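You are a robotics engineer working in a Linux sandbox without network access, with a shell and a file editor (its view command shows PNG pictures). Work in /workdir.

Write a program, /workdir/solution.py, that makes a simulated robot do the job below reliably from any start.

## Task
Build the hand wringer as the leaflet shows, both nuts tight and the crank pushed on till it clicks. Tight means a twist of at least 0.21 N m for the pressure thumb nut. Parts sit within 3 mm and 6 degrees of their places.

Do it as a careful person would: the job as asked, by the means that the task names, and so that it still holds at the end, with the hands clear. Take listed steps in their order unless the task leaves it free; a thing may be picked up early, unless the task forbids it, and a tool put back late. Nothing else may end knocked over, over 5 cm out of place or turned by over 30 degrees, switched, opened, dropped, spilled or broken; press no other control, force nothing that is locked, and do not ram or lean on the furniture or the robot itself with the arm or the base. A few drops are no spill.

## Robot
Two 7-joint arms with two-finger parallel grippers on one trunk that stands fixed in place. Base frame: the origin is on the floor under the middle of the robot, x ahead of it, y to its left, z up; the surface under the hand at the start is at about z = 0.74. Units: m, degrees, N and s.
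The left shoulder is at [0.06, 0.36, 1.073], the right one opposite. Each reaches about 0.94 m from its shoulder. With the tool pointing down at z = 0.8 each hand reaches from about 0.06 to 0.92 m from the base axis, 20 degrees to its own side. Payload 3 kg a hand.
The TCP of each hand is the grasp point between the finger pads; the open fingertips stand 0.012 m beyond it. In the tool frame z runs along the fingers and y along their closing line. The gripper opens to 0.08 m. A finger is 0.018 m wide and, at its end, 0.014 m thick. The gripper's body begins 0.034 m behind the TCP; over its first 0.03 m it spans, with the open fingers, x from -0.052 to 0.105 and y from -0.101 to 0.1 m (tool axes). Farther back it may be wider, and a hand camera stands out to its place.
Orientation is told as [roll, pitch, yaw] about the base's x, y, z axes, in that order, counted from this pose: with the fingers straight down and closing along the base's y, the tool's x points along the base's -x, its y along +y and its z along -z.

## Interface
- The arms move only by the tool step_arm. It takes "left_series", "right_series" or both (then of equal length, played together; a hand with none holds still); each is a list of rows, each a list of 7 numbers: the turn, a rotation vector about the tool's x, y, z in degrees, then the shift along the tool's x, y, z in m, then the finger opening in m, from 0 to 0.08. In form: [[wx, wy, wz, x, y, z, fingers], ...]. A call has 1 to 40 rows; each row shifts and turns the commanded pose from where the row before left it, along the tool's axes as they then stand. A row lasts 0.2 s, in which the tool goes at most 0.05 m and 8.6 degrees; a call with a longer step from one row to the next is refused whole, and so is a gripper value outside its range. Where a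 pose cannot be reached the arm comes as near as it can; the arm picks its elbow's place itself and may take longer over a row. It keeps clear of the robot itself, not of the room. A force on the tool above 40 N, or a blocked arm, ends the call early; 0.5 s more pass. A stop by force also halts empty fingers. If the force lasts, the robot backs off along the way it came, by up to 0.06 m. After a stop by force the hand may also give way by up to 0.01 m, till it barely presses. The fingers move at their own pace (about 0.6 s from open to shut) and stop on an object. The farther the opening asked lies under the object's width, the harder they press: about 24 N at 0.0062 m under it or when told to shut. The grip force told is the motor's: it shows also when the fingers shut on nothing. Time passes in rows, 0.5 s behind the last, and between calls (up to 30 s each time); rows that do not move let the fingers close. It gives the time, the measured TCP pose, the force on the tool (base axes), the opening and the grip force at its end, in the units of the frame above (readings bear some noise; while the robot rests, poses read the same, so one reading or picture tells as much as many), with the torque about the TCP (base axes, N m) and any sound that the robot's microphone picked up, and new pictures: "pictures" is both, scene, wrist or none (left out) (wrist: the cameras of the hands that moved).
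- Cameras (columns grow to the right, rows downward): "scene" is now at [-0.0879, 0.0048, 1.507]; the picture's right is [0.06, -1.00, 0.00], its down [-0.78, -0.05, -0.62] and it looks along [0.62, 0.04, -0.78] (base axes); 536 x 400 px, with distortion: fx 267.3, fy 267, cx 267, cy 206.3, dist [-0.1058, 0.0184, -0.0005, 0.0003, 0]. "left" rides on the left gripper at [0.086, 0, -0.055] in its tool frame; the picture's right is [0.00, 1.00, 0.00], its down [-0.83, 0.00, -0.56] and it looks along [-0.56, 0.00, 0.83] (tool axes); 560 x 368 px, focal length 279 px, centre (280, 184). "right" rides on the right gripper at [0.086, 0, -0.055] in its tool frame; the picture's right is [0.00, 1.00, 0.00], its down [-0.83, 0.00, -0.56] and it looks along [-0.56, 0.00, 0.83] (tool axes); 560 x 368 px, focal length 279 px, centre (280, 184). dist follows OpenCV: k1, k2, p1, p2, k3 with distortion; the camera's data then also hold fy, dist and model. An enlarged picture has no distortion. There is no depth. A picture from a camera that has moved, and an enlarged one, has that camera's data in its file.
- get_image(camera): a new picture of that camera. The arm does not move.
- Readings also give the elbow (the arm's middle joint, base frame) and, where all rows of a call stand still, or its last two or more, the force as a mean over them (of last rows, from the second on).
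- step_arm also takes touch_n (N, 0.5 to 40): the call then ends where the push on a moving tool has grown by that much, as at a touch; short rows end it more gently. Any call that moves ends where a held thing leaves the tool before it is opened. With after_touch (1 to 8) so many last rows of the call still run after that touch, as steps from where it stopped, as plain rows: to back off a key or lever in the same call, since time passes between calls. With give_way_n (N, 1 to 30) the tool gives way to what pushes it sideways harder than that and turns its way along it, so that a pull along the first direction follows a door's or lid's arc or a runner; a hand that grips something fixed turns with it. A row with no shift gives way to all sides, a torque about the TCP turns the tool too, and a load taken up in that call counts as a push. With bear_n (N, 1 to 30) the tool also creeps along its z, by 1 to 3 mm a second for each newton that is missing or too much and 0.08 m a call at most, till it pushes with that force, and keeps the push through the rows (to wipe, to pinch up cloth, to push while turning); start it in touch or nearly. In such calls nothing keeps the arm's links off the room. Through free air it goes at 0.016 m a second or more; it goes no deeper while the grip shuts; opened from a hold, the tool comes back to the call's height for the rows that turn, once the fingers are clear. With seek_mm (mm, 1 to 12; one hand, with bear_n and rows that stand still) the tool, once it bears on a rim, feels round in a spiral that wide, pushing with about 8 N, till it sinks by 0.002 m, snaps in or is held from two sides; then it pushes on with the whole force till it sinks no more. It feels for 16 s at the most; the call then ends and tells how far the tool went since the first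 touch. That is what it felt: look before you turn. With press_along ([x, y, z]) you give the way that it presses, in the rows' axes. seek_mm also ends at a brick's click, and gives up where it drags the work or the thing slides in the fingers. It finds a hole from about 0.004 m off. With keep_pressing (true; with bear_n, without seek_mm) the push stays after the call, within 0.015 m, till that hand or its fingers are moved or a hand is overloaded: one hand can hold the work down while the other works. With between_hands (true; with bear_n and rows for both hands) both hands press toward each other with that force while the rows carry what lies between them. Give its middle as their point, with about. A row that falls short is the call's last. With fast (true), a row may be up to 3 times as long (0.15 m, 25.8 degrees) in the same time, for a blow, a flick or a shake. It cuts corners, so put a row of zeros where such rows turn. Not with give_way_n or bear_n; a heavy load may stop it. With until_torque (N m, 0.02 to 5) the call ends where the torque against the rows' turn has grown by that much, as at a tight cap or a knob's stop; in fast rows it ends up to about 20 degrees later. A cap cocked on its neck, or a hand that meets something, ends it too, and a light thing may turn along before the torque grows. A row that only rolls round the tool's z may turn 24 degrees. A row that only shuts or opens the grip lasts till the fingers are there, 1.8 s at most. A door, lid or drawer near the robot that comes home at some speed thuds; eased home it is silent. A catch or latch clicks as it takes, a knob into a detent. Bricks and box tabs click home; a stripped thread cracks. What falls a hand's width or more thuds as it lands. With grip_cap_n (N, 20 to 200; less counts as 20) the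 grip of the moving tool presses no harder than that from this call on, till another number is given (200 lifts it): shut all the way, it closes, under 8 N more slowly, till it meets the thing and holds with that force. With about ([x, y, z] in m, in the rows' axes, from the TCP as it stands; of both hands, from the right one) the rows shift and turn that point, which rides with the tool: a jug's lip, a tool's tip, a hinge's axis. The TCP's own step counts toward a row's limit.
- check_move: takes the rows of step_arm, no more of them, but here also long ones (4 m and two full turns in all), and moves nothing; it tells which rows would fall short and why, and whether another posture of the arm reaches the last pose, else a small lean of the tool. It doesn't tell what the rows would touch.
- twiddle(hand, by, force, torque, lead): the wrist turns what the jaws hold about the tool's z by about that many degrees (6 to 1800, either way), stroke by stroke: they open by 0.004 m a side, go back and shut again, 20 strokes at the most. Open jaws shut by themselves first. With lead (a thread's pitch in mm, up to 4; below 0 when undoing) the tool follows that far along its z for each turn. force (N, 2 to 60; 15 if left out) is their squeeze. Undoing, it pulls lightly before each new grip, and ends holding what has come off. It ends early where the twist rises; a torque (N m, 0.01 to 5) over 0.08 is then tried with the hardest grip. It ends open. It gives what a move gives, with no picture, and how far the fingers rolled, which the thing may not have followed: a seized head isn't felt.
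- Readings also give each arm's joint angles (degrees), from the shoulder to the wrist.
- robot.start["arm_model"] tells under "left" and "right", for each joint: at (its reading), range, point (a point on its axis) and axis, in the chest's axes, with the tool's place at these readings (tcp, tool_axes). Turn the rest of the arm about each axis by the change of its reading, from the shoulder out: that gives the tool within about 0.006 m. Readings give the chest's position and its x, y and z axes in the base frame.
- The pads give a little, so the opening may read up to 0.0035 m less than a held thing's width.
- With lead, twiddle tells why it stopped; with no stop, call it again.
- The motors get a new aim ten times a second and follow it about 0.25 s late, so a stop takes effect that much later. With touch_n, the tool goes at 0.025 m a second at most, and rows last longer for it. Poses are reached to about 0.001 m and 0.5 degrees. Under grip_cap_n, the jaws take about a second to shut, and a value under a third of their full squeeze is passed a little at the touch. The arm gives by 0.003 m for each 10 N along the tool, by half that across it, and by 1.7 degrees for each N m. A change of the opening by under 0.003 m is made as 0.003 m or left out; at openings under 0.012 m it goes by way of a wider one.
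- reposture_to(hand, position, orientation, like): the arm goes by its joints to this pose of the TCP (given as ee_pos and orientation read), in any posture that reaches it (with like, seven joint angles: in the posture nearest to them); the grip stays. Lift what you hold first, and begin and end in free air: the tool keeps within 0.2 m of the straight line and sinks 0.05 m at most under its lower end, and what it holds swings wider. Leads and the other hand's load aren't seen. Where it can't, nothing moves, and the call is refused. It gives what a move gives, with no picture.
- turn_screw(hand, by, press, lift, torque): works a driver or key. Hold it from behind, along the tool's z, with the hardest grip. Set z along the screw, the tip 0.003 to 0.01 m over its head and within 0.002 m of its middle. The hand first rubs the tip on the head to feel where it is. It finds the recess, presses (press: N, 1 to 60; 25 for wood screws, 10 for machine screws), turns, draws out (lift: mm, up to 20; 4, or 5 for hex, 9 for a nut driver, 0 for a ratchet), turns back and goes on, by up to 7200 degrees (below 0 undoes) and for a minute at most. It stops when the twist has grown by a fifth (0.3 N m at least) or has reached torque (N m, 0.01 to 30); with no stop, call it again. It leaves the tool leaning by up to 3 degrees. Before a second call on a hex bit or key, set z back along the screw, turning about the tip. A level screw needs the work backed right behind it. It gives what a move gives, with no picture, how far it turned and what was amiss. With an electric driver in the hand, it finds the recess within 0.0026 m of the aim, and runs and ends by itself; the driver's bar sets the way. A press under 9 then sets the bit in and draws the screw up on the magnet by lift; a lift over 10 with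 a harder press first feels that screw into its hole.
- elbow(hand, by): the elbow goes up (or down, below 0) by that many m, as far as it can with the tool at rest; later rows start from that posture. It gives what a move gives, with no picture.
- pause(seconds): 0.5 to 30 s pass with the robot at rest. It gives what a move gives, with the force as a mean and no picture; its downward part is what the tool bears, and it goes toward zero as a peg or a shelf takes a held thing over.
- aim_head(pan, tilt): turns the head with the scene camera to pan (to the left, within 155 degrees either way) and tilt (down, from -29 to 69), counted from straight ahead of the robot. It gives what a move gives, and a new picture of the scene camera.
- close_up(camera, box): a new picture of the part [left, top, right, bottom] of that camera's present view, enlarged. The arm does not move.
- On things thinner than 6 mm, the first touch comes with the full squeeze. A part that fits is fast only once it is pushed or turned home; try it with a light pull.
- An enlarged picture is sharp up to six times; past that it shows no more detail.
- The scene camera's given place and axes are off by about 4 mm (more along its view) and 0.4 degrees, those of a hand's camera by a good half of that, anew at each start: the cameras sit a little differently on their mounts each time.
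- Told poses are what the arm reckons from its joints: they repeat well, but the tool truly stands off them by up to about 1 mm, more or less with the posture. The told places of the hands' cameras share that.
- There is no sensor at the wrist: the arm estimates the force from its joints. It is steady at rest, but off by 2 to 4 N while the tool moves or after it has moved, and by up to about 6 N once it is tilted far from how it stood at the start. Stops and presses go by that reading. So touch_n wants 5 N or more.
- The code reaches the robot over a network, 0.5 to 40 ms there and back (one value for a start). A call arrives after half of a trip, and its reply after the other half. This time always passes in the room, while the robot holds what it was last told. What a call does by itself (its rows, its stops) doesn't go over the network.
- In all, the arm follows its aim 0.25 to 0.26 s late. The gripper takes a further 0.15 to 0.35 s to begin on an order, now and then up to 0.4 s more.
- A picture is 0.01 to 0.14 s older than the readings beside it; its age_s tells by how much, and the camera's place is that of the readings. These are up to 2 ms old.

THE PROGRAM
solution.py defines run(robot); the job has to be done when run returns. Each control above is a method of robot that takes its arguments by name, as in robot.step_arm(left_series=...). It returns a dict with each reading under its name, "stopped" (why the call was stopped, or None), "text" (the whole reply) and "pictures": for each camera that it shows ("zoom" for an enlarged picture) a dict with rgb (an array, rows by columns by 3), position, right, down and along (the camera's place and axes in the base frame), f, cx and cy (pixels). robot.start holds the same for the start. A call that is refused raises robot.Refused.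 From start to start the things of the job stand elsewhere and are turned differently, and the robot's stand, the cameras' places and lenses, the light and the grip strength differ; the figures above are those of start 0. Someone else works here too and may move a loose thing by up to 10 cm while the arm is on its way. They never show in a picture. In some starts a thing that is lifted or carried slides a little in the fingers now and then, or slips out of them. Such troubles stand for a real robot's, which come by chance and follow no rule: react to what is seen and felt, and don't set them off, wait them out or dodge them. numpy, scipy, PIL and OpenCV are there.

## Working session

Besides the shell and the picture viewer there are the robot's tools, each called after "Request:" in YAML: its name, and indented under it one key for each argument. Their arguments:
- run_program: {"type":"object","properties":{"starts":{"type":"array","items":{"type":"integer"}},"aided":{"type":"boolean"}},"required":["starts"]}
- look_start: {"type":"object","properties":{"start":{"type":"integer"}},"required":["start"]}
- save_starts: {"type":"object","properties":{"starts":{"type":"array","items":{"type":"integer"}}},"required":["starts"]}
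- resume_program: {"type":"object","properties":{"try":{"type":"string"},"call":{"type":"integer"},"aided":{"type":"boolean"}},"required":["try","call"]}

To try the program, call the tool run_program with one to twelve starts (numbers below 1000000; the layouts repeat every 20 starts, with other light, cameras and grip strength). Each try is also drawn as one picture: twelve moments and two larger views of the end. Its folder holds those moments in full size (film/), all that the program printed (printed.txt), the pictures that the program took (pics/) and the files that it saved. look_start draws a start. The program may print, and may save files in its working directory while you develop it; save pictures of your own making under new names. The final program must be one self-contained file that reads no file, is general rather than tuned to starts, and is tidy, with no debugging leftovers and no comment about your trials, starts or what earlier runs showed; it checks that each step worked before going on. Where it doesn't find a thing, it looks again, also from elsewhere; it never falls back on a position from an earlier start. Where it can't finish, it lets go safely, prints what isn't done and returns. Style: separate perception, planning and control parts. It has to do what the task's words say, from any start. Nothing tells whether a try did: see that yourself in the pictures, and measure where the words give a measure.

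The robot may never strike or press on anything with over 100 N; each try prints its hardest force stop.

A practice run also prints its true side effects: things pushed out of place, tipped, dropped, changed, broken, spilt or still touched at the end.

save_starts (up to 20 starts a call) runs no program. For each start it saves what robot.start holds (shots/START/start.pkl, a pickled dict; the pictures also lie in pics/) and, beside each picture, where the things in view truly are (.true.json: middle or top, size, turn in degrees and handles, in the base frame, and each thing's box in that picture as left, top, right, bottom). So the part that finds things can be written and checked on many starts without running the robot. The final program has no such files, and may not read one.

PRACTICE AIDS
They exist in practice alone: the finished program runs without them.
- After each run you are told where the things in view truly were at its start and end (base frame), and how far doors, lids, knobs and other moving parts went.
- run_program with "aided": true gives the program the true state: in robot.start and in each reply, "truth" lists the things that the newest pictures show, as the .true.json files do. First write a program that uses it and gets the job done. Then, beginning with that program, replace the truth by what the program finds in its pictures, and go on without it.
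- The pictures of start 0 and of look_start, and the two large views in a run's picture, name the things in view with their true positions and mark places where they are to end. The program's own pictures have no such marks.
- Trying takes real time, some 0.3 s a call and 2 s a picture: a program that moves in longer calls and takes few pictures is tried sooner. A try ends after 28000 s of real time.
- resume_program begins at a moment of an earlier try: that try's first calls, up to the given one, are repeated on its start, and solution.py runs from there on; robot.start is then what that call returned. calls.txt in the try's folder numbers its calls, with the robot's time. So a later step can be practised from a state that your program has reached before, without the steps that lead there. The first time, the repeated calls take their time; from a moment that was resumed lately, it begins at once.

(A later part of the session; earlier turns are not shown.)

Request:
run_program:
  starts: [104,105,106,107,108,109,110,111,112,113]

```text
start 104: the program ran to its end; ended at 1436 s after 902 calls; force stops 0; side effects: none; picture: runs/031_start104/film.png
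truly, at the start (base frame, m): wringer bed middle [0.566, 0.051, 0.815], turned 137.0 degrees; lower bearing block middle [0.447, 0.5, 0.768], turned -130.0 degrees; middle bearing block middle [0.474, 0.335, 0.767], turned -58.0 degrees; top bearing block middle [0.461, 0.412, 0.758], turned -18.0 degrees; rubber buffer middle [0.394, 0.118, 0.746], turned -81.0 degrees; lower bearing block middle [0.428, -0.378, 0.766], turned 138.0 degrees; middle bearing block middle [0.446, -0.203, 0.767], turned -90.0 degrees; top bearing block middle [0.446, -0.259, 0.758], turned -90.0 degrees; rubber buffer middle [0.447, -0.315, 0.755], turned -90.0 degrees; drip tray middle [0.533, -0.184, 0.756], turned -90.0 degrees; cream drive roller middle [0.613, -0.24, 0.767], turned 0.0 degrees; red top roller middle [0.622, 0.389, 0.767], turned 5.0 degrees; top bar middle [0.543, 0.381, 0.755], turned -85.0 degrees; pressure thumb nut middle [0.376, 0.046, 0.747], turned 156.0 degrees; pressure thumb nut middle [0.345, -0.005, 0.747], turned 93.0 degrees; crank middle [0.533, -0.325, 0.759], turned 67.0 degrees
truly, at the end (base frame, m): wringer bed middle [0.566, 0.05, 0.815], turned 137.0 degrees; lower bearing block middle [0.638, -0.017, 0.779], turned 137.0 degrees; middle bearing block middle [0.495, 0.118, 0.816], turned 136.0 degrees; top bearing block middle [0.494, 0.118, 0.843], turned -43.0 degrees; rubber buffer middle [0.495, 0.117, 0.858], turned -43.0 degrees; lower bearing block middle [0.495, 0.118, 0.779], turned 136.0 degrees; middle bearing block middle [0.638, -0.017, 0.816], turned -43.0 degrees; drip tray middle [0.565, 0.051, 0.767], turned -43.0 degrees; cream drive roller middle [0.561, 0.056, 0.797], turned 47.0 degrees; red top roller middle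 [0.566, 0.05, 0.834], turned 47.0 degrees; top bar middle [0.566, 0.05, 0.87], turned -43.0 degrees; pressure thumb nut middle [0.65, -0.004, 0.883], turned 160.0 degrees; pressure thumb nut middle [0.482, 0.104, 0.883], turned 46.0 degrees; crank middle [0.46, 0.151, 0.776], turned 47.0 degrees; striped t-shirt middle [0.568, -0.661, 0.772], its own corners (two of the hem, then the upper outer ends) [[0.489, -0.665, 0.741], [0.561, -0.657, 0.741], [0.617, -0.759, 0.741], [0.513, -0.584, 0.741]], the middle of its top edge [0.652, -0.683, 0.745], 20% lying open; wringer bar board middle [0.508, 0.378, 0.747], turned -85.0 degrees
The wringer is built: both nuts are tight and the crank has clicked.

start 105: the program ran to its end; ended at 1486 s after 952 calls; force stops 0; side effects: none; picture: runs/031_start105/film.png
truly, at the start (base frame, m): wringer bed middle [0.654, 0.161, 0.815], turned -167.0 degrees; lower bearing block middle [0.485, 0.333, 0.768], turned 90.0 degrees; middle bearing block middle [0.568, 0.414, 0.767], turned -87.0 degrees; top bearing block middle [0.566, 0.47, 0.758], turned -87.0 degrees; rubber buffer middle [0.568, 0.365, 0.755], turned -174.0 degrees; lower bearing block middle [0.555, -0.025, 0.749], turned 73.0 degrees; middle bearing block middle [0.551, -0.154, 0.767], turned -88.0 degrees; top bearing block middle [0.554, -0.21, 0.758], turned -88.0 degrees; rubber buffer middle [0.556, -0.266, 0.755], turned -88.0 degrees; drip tray middle [0.637, -0.132, 0.756], turned -88.0 degrees; cream drive roller middle [0.719, -0.185, 0.767], turned 2.0 degrees; red top roller middle [0.733, 0.459, 0.767], turned 3.0 degrees; top bar middle [0.653, 0.455, 0.755], turned -87.0 degrees; pressure thumb nut middle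 [0.467, 0.176, 0.747], turned 120.0 degrees; pressure thumb nut middle [0.494, 0.072, 0.747], turned -47.0 degrees; crank middle [0.643, -0.273, 0.759], turned 69.0 degrees
truly, at the end (base frame, m): wringer bed middle [0.654, 0.161, 0.815], turned -167.0 degrees; lower bearing block middle [0.559, 0.137, 0.779], turned 14.0 degrees; middle bearing block middle [0.75, 0.183, 0.816], turned -167.0 degrees; top bearing block middle [0.75, 0.183, 0.843], turned -167.0 degrees; rubber buffer middle [0.75, 0.184, 0.858], turned -166.0 degrees; lower bearing block middle [0.751, 0.183, 0.779], turned -167.0 degrees; middle bearing block middle [0.559, 0.138, 0.816], turned 13.0 degrees; top bearing block middle [0.559, 0.138, 0.843], turned 13.0 degrees; drip tray middle [0.656, 0.161, 0.767], turned 13.0 degrees; cream drive roller middle [0.647, 0.158, 0.797], turned -77.0 degrees; red top roller middle [0.654, 0.159, 0.834], turned 103.0 degrees; top bar middle [0.654, 0.161, 0.87], turned 14.0 degrees; pressure thumb nut middle [0.746, 0.201, 0.883], turned 35.0 degrees; pressure thumb nut middle [0.563, 0.12, 0.883], turned -111.0 degrees; crank middle [0.511, 0.129, 0.776], turned 103.0 degrees
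The wringer is built: both nuts are tight and the crank has clicked.

start 106: the program ran to its end; ended at 1631 s after 1095 calls; force stops 0; side effects: wr nut left on the floor; picture: runs/031_start106/film.png
truly, at the start (base frame, m): wringer bed middle [0.675, 0.045, 0.815], turned 179.0 degrees; lower bearing block middle [0.62, 0.478, 0.764], turned -30.0 degrees; middle bearing block middle [0.598, 0.293, 0.767], turned -90.0 degrees; top bearing block middle [0.618, 0.343, 0.758], turned -123.0 degrees; rubber buffer middle [0.504, 0.076, 0.746], turned 43.0 degrees; lower bearing block middle [0.49, -0.356, 0.766], turned -51.0 degrees; middle bearing block middle [0.598, -0.253, 0.767], turned -90.0 degrees; top bearing block middle [0.598, -0.309, 0.758], turned -90.0 degrees; rubber buffer middle [0.598, -0.365, 0.755], turned -90.0 degrees; drip tray middle [0.685, -0.234, 0.756], turned -90.0 degrees; cream drive roller middle [0.764, -0.29, 0.767], turned 0.0 degrees; red top roller middle [0.764, 0.33, 0.767], turned 0.0 degrees; top bar middle [0.685, 0.33, 0.755], turned -90.0 degrees; pressure thumb nut middle [0.524, 0.363, 0.756], turned -47.0 degrees; pressure thumb nut middle [0.527, -0.184, 0.756], turned -86.0 degrees; crank middle [0.684, -0.375, 0.759], turned 67.0 degrees
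truly, at the end (base frame, m): wringer bed middle [0.675, 0.045, 0.815], turned 179.0 degrees; lower bearing block middle [0.773, 0.043, 0.779], turned 179.0 degrees; middle bearing block middle [0.773, 0.043, 0.816], turned 179.0 degrees; top bearing block middle [0.772, 0.044, 0.843], turned 179.0 degrees; rubber buffer middle [0.773, 0.044, 0.858], turned -1.0 degrees; lower bearing block middle [0.577, 0.047, 0.779], turned 179.0 degrees; middle bearing block middle [0.576, 0.047, 0.816], turned -1.0 degrees; top bearing block middle [0.576, 0.047, 0.843], turned -1.0 degrees; rubber buffer middle [0.576, 0.047, 0.858], turned -1.0 degrees; drip tray middle [0.675, 0.046, 0.767], turned -1.0 degrees; cream drive roller middle [0.666, 0.045, 0.797], turned 89.0 degrees; red top roller middle [0.675, 0.045, 0.834], turned 89.0 degrees; top bar middle [0.675, 0.045, 0.87], turned -1.0 degrees; pressure thumb nut middle [0.576, 0.029, 0.891], turned -108.0 degrees; crank middle [0.684, -0.375, 0.759], turned 67.0 degrees
Stopped: the thumb nut was not found. Not done: thumb nut, thumb nut, crank.

start 107: the program ran to its end; ended at 1704 s after 1164 calls; force stops 0; side effects: none; picture: runs/031_start107/film.png
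truly, at the start (base frame, m): wringer bed middle [0.493, 0.019, 0.815], turned 101.0 degrees; lower bearing block middle [0.339, 0.46, 0.749], turned -163.0 degrees; middle bearing block middle [0.457, 0.329, 0.767], turned -94.0 degrees; top bearing block middle [0.479, 0.384, 0.758], turned -129.0 degrees; rubber buffer middle [0.382, 0.313, 0.755], turned 17.0 degrees; lower bearing block middle [0.389, -0.212, 0.768], turned -94.0 degrees; middle bearing block middle [0.448, -0.253, 0.767], turned -90.0 degrees; top bearing block middle [0.438, -0.33, 0.758], turned 95.0 degrees; rubber buffer middle [0.448, -0.365, 0.755], turned -90.0 degrees; drip tray middle [0.535, -0.234, 0.756], turned -90.0 degrees; cream drive roller middle [0.615, -0.29, 0.767], turned 0.0 degrees; red top roller middle [0.625, 0.356, 0.767], turned -4.0 degrees; top bar middle [0.546, 0.361, 0.755], turned -94.0 degrees; pressure thumb nut middle [0.368, -0.055, 0.747], turned -104.0 degrees; pressure thumb nut middle [0.427, -0.413, 0.756], turned 127.0 degrees; crank middle [0.535, -0.375, 0.759], turned 67.0 degrees
truly, at the end (base frame, m): 
Stopped: the thumb nut was not found. Not done: thumb nut, thumb nut, crank.

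start 108: the program ran to its end; ended at 1204 s after 791 calls; force stops 0; side effects: none; picture: runs/031_start108/film.png
truly, at the start (base frame, m): wringer bed middle [0.567, 0.055, 0.815], turned -84.0 degrees; lower bearing block middle [0.376, 0.074, 0.759], turned -147.0 degrees; middle bearing block middle [0.457, 0.29, 0.767], turned -86.0 degrees; top bearing block middle [0.462, 0.371, 0.758], turned 173.0 degrees; rubber buffer middle [0.364, 0.243, 0.755], turned 131.0 degrees; lower bearing block middle [0.566, -0.1, 0.759], turned -86.0 degrees; middle bearing block middle [0.448, -0.253, 0.767], turned -90.0 degrees; top bearing block middle [0.448, -0.309, 0.758], turned -90.0 degrees; rubber buffer middle [0.448, -0.365, 0.755], turned -90.0 degrees; drip tray middle [0.535, -0.234, 0.756], turned -90.0 degrees; cream drive roller middle [0.614, -0.291, 0.767], turned 0.0 degrees; red top roller middle [0.62, 0.338, 0.767], turned 4.0 degrees; top bar middle [0.541, 0.333, 0.755], turned -86.0 degrees; pressure thumb nut middle [0.455, 0.134, 0.747], turned -123.0 degrees; pressure thumb nut middle [0.358, -0.374, 0.756], turned 136.0 degrees; crank middle [0.534, -0.375, 0.759], turned 67.0 degrees
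truly, at the end (base frame, m): wringer bed middle [0.566, 0.055, 0.815], turned -84.0 degrees; lower bearing block middle [0.556, 0.153, 0.779], turned -84.0 degrees; middle bearing block middle [0.556, 0.153, 0.816], turned -84.0 degrees; top bearing block middle [0.555, 0.153, 0.843], turned -84.0 degrees; lower bearing block middle [0.577, -0.043, 0.779], turned -84.0 degrees; middle bearing block middle [0.577, -0.042, 0.816], turned -84.0 degrees; top bearing block middle [0.576, -0.043, 0.843], turned -84.0 degrees; rubber buffer middle [0.556, 0.153, 0.858], turned -85.0 degrees; drip tray middle [0.567, 0.056, 0.767], turned -84.0 degrees; cream drive roller middle [0.567, 0.048, 0.797], turned -174.0 degrees; red top roller middle [0.566, 0.055, 0.834], turned 6.0 degrees; top bar middle [0.566, 0.056, 0.87], turned -84.0 degrees; pressure thumb nut middle [0.538, 0.151, 0.883], turned -166.0 degrees; pressure thumb nut middle [0.595, -0.04, 0.883], turned 111.0 degrees; crank middle [0.582, -0.09, 0.776], turned -174.0 degrees; striped t-shirt middle [0.568, -0.711, 0.772], its own corners (two of the hem, then the upper outer ends) [[0.489, -0.715, 0.741], [0.561, -0.707, 0.741], [0.617, -0.809, 0.741], [0.513, -0.634, 0.741]], the middle of its top edge [0.652, -0.733, 0.745], 20% lying open
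The wringer is built: both nuts are tight and the crank has clicked.

start 109: the program ran to its end; ended at 1365 s after 842 calls; force stops 0; side effects: none; picture: runs/031_start109/film.png
truly, at the start (base frame, m): wringer bed middle [0.54, 0.145, 0.815], turned 179.0 degrees; lower bearing block middle [0.371, 0.286, 0.765], turned -23.0 degrees; middle bearing block middle [0.453, 0.398, 0.767], turned -86.0 degrees; top bearing block middle [0.443, 0.472, 0.758], turned 89.0 degrees; rubber buffer middle [0.342, 0.426, 0.752], turned -115.0 degrees; lower bearing block middle [0.357, 0.036, 0.759], turned 87.0 degrees; middle bearing block middle [0.444, -0.164, 0.767], turned 94.0 degrees; top bearing block middle [0.448, -0.209, 0.758], turned -90.0 degrees; rubber buffer middle [0.451, -0.279, 0.755], turned -102.0 degrees; drip tray middle [0.535, -0.134, 0.756], turned -90.0 degrees; cream drive roller middle [0.614, -0.19, 0.767], turned 0.0 degrees; red top roller middle [0.617, 0.445, 0.767], turned 4.0 degrees; top bar middle [0.538, 0.44, 0.755], turned -86.0 degrees; pressure thumb nut middle [0.36, 0.594, 0.747], turned 151.0 degrees; pressure thumb nut middle [0.529, -0.387, 0.747], turned 23.0 degrees; crank middle [0.535, -0.275, 0.759], turned 67.0 degrees
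truly, at the end (base frame, m): wringer bed middle [0.54, 0.144, 0.815], turned 178.0 degrees; lower bearing block middle [0.638, 0.142, 0.779], turned -2.0 degrees; middle bearing block middle [0.638, 0.142, 0.816], turned 178.0 degrees; top bearing block middle [0.638, 0.142, 0.843], turned -2.0 degrees; lower bearing block middle [0.442, 0.148, 0.779], turned 178.0 degrees; middle bearing block middle [0.442, 0.147, 0.816], turned 178.0 degrees; top bearing block middle [0.441, 0.147, 0.843], turned -2.0 degrees; rubber buffer middle [0.638, 0.141, 0.858], turned -1.0 degrees; drip tray middle [0.539, 0.145, 0.767], turned -1.0 degrees; cream drive roller middle [0.533, 0.146, 0.797], turned 88.0 degrees; red top roller middle [0.541, 0.144, 0.834], turned 89.0 degrees; top bar middle [0.539, 0.145, 0.87], turned -2.0 degrees; pressure thumb nut middle [0.638, 0.16, 0.883], turned 90.0 degrees; pressure thumb nut middle [0.442, 0.129, 0.883], turned 64.0 degrees; crank middle [0.393, 0.15, 0.776], turned 88.0 degrees; striped t-shirt middle [0.568, -0.61, 0.772], its own corners (two of the hem, then the upper outer ends) [[0.489, -0.615, 0.741], [0.561, -0.606, 0.741], [0.618, -0.709, 0.741], [0.513, -0.534, 0.741]], the middle of its top edge [0.652, -0.633, 0.745], 20% lying open
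The wringer is built: both nuts are tight and the crank has clicked.

start 110: the program ran to its end; ended at 1574 s after 1114 calls; force stops 0; side effects: none; picture: runs/031_start110/film.png
truly, at the start (base frame, m): wringer bed middle [0.671, 0.072, 0.815], turned 56.0 degrees; lower bearing block middle [0.481, 0.157, 0.759], turned 176.0 degrees; middle bearing block middle [0.605, 0.343, 0.767], turned -82.0 degrees; top bearing block middle [0.597, 0.398, 0.758], turned -82.0 degrees; rubber buffer middle [0.572, 0.49, 0.755], turned 14.0 degrees; lower bearing block middle [0.508, -0.041, 0.759], turned 129.0 degrees; middle bearing block middle [0.598, -0.203, 0.767], turned -90.0 degrees; top bearing block middle [0.598, -0.259, 0.758], turned -90.0 degrees; rubber buffer middle [0.598, -0.315, 0.755], turned -90.0 degrees; drip tray middle [0.685, -0.184, 0.756], turned -90.0 degrees; cream drive roller middle [0.765, -0.24, 0.767], turned 0.0 degrees; red top roller middle [0.764, 0.402, 0.767], turned 8.0 degrees; top bar middle [0.686, 0.391, 0.755], turned -82.0 degrees; pressure thumb nut middle [0.52, 0.345, 0.756], turned 45.0 degrees; pressure thumb nut middle [0.811, -0.027, 0.747], turned 76.0 degrees; crank middle [0.685, -0.325, 0.759], turned 67.0 degrees
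truly, at the end (base frame, m): wringer bed middle [0.671, 0.072, 0.815], turned 56.0 degrees; lower bearing block middle [0.725, 0.154, 0.779], turned -124.0 degrees; middle bearing block middle [0.726, 0.154, 0.816], turned -124.0 degrees; top bearing block middle [0.726, 0.154, 0.843], turned -124.0 degrees; rubber buffer middle [0.726, 0.154, 0.858], turned 57.0 degrees; lower bearing block middle [0.616, -0.009, 0.779], turned -124.0 degrees; middle bearing block middle [0.616, -0.01, 0.816], turned 56.0 degrees; top bearing block middle [0.616, -0.009, 0.843], turned 55.0 degrees; rubber buffer middle [0.617, -0.009, 0.858], turned 56.0 degrees; drip tray middle [0.671, 0.072, 0.767], turned -124.0 degrees; cream drive roller middle [0.667, 0.066, 0.797], turned -34.0 degrees; red top roller middle [0.671, 0.072, 0.834], turned -34.0 degrees; top bar middle [0.671, 0.072, 0.87], turned -124.0 degrees; pressure thumb nut middle [0.711, 0.164, 0.883], turned -14.0 degrees; pressure thumb nut middle [0.631, -0.019, 0.883], turned 6.0 degrees; crank middle [0.607, -0.062, 0.796], turned 146.0 degrees
The wringer is built: both nuts are tight and the crank has clicked.

start 111: the program ran to its end; ended at 2306 s after 1596 calls; force stops 0; side effects: none; picture: runs/031_start111/film.png
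truly, at the start (base frame, m): wringer bed middle [0.711, 0.21, 0.815], turned -41.0 degrees; lower bearing block middle [0.538, 0.142, 0.759], turned 164.0 degrees; middle bearing block middle [0.608, 0.452, 0.767], turned -86.0 degrees; top bearing block middle [0.604, 0.508, 0.758], turned -86.0 degrees; rubber buffer middle [0.562, 0.296, 0.746], turned -7.0 degrees; lower bearing block middle [0.619, 0.037, 0.759], turned 111.0 degrees; middle bearing block middle [0.598, -0.103, 0.767], turned -90.0 degrees; top bearing block middle [0.609, -0.141, 0.758], turned 100.0 degrees; rubber buffer middle [0.598, -0.215, 0.755], turned -90.0 degrees; drip tray middle [0.685, -0.084, 0.756], turned -90.0 degrees; cream drive roller middle [0.764, -0.14, 0.767], turned 0.0 degrees; red top roller middle [0.771, 0.501, 0.767], turned 4.0 degrees; top bar middle [0.692, 0.496, 0.755], turned -86.0 degrees; pressure thumb nut middle [0.478, 0.157, 0.747], turned 137.0 degrees; pressure thumb nut middle [0.497, 0.044, 0.747], turned 130.0 degrees; crank middle [0.684, -0.225, 0.759], turned 67.0 degrees
truly, at the end (base frame, m): wringer bed middle [0.711, 0.21, 0.815], turned -41.0 degrees; lower bearing block middle [0.785, 0.146, 0.779], turned 139.0 degrees; middle bearing block middle [0.637, 0.275, 0.816], turned 139.0 degrees; top bearing block middle [0.786, 0.146, 0.843], turned -41.0 degrees; lower bearing block middle [0.638, 0.274, 0.779], turned 139.0 degrees; middle bearing block middle [0.785, 0.146, 0.816], turned 138.0 degrees; top bearing block middle [0.637, 0.275, 0.843], turned 139.0 degrees; drip tray middle [0.711, 0.21, 0.767], turned -41.0 degrees; cream drive roller middle [0.705, 0.215, 0.797], turned 49.0 degrees; red top roller middle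 [0.71, 0.211, 0.834], turned 48.0 degrees; top bar middle [0.711, 0.21, 0.87], turned -41.0 degrees; pressure thumb nut middle [0.797, 0.159, 0.883], turned 109.0 degrees; pressure thumb nut middle [0.626, 0.261, 0.883], turned 137.0 degrees; crank middle [0.6, 0.307, 0.776], turned 49.0 degrees
The wringer is built: both nuts are tight and the crank has clicked.

start 112: the program ran to its end; ended at 1438 s after 983 calls; force stops 0; side effects: none; picture: runs/031_start112/film.png
truly, at the start (base frame, m): wringer bed middle [0.58, 0.122, 0.815], turned -90.0 degrees; lower bearing block middle [0.436, 0.028, 0.759], turned -17.0 degrees; middle bearing block middle [0.502, 0.362, 0.767], turned -87.0 degrees; top bearing block middle [0.527, 0.426, 0.758], turned -173.0 degrees; rubber buffer middle [0.392, 0.203, 0.746], turned 51.0 degrees; lower bearing block middle [0.401, -0.286, 0.768], turned -117.0 degrees; middle bearing block middle [0.516, -0.185, 0.767], turned 92.0 degrees; top bearing block middle [0.502, -0.229, 0.758], turned 64.0 degrees; rubber buffer middle [0.493, -0.296, 0.755], turned 88.0 degrees; drip tray middle [0.585, -0.184, 0.756], turned -90.0 degrees; cream drive roller middle [0.664, -0.24, 0.767], turned 0.0 degrees; red top roller middle [0.666, 0.408, 0.767], turned 3.0 degrees; top bar middle [0.587, 0.404, 0.755], turned -87.0 degrees; pressure thumb nut middle [0.704, 0.183, 0.747], turned -82.0 degrees; pressure thumb nut middle [0.42, -0.425, 0.747], turned 105.0 degrees; crank middle [0.584, -0.325, 0.759], turned 67.0 degrees
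truly, at the end (base frame, m): wringer bed middle [0.58, 0.122, 0.815], turned -90.0 degrees; lower bearing block middle [0.58, 0.024, 0.779], turned 90.0 degrees; middle bearing block middle [0.58, 0.22, 0.816], turned -90.0 degrees; rubber buffer middle [0.58, 0.22, 0.858], turned 90.0 degrees; lower bearing block middle [0.58, 0.221, 0.779], turned -90.0 degrees; middle bearing block middle [0.58, 0.024, 0.816], turned 90.0 degrees; top bearing block middle [0.58, 0.22, 0.843], turned 90.0 degrees; drip tray middle [0.58, 0.123, 0.767], turned -90.0 degrees; cream drive roller middle [0.581, 0.115, 0.797], turned 180.0 degrees; red top roller middle [0.58, 0.121, 0.834], turned 0.0 degrees; top bar middle [0.579, 0.122, 0.87], turned -90.0 degrees; pressure thumb nut middle [0.562, 0.22, 0.883], turned -112.0 degrees; pressure thumb nut middle [0.597, 0.024, 0.883], turned 129.0 degrees; crank middle [0.581, -0.025, 0.776], turned 180.0 degrees
The wringer is built: both nuts are tight and the crank has clicked.

start 113: the program ran to its end; ended at 1364 s after 892 calls; force stops 0; side effects: none; picture: runs/031_start113/film.png
truly, at the start (base frame, m): wringer bed middle [0.463, -0.055, 0.815], turned 128.0 degrees; lower bearing block middle [0.629, 0.153, 0.759], turned -141.0 degrees; middle bearing block middle [0.398, 0.243, 0.767], turned -90.0 degrees; top bearing block middle [0.398, 0.299, 0.758], turned -90.0 degrees; rubber buffer middle [0.336, 0.115, 0.746], turned -150.0 degrees; lower bearing block middle [0.635, -0.163, 0.759], turned 38.0 degrees; middle bearing block middle [0.401, -0.312, 0.767], turned -88.0 degrees; top bearing block middle [0.404, -0.367, 0.758], turned -88.0 degrees; rubber buffer middle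 [0.405, -0.443, 0.755], turned -92.0 degrees; drip tray middle [0.488, -0.289, 0.756], turned -88.0 degrees; cream drive roller middle [0.569, -0.342, 0.767], turned 2.0 degrees; red top roller middle [0.564, 0.28, 0.767], turned 0.0 degrees; top bar middle [0.485, 0.28, 0.755], turned -90.0 degrees; pressure thumb nut middle [0.296, 0.043, 0.747], turned 61.0 degrees; pressure thumb nut middle [0.335, -0.44, 0.756], turned 30.0 degrees; crank middle [0.493, -0.43, 0.759], turned 69.0 degrees
truly, at the end (base frame, m): wringer bed middle [0.463, -0.056, 0.815], turned 128.0 degrees; lower bearing block middle [0.402, 0.022, 0.779], turned 128.0 degrees; middle bearing block middle [0.403, 0.022, 0.816], turned 128.0 degrees; top bearing block middle [0.523, -0.133, 0.843], turned 128.0 degrees; rubber buffer middle [0.402, 0.021, 0.858], turned 128.0 degrees; lower bearing block middle [0.523, -0.133, 0.779], turned 129.0 degrees; middle bearing block middle [0.523, -0.133, 0.816], turned -51.0 degrees; top bearing block middle [0.402, 0.022, 0.843], turned -52.0 degrees; rubber buffer middle [0.524, -0.133, 0.858], turned -53.0 degrees; drip tray middle [0.462, -0.055, 0.767], turned -52.0 degrees; cream drive roller middle [0.468, -0.061, 0.797], turned -142.0 degrees; red top roller middle [0.463, -0.056, 0.834], turned 38.0 degrees; top bar middle [0.462, -0.055, 0.87], turned -52.0 degrees; pressure thumb nut middle [0.537, -0.121, 0.883], turned 7.0 degrees; pressure thumb nut middle [0.388, 0.01, 0.883], turned 22.0 degrees; crank middle [0.555, -0.171, 0.776], turned -142.0 degrees
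The wringer is built: both nuts are tight and the crank has clicked.
```

```bash
cd /workdir; cat > dev/cs.py <<'E'
# cs.py run from [to]: compact call list (runs of step_arm / close_up merged)
import sys
L=[l.split() for l in open(f'/workdir/runs/{sys.argv[1]}/calls.txt') if l[0].isdigit()]
a=int(sys.argv[2]); b=int(sys.argv[3]) if len(sys.argv)>3 else 9999
print(' '.join(f"{l[0]}@{float(l[1]):.0f}:{ {'step_arm':'s','close_up':'Z','check_move':'c'}.get(l[3],l[3].upper()[:6])}" for l in L if a<=int(l[0])<=b))
E
for s in 106 107 111; do echo == $s; grep -v "step_arm\|close_up\|check_move" runs/031_start$s/calls.txt | awk '{printf "%s@%d:%s ", $1,$2,substr($4,1,3)} END {print ""}'; done
```

```text
== 106
107@178:rep 108@179:rep 312@454:rep 313@455:rep 500@692:rep 501@694:rep 579@813:rep 580@813:rep 886@1278:rep 887@1278:rep 1094@1629:rep 1095@1630:rep 
== 107
466@583:rep 467@584:rep 593@746:rep 594@747:rep 631@787:rep 632@787:rep 675@845:rep 676@846:rep 710@900:rep 711@901:rep 725@925:rep 726@926:rep 746@961:rep 747@962:rep 763@990:rep 764@991:rep 780@1020:rep 781@1021:rep 797@1050:rep 798@1051:rep 814@1082:rep 815@1083:rep 831@1116:rep 832@1117:rep 848@1147:rep 849@1148:rep 865@1180:rep 866@1181:rep 882@1213:rep 883@1214:rep 896@1242:rep 897@1243:rep 910@1270:rep 911@1270:rep 947@1358:rep 948@1358:rep 1163@1702:rep 1164@1703:rep 
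== 111
134@166:rep 135@167:rep 366@510:rep 367@511:rep 570@778:rep 571@779:rep 715@965:rep 716@966:rep 739@998:rep 740@999:rep 885@1173:rep 886@1173:rep 1132@1511:rep 1133@1512:rep 1189@1624:twi 1211@1710:twi 1234@1750:twi 1286@1859:twi 1308@1943:twi 1330@1980:twi 1382@2040:twi 1546@2246:rep 1547@2247:rep 1595@2305:rep 1596@2306:rep 
```

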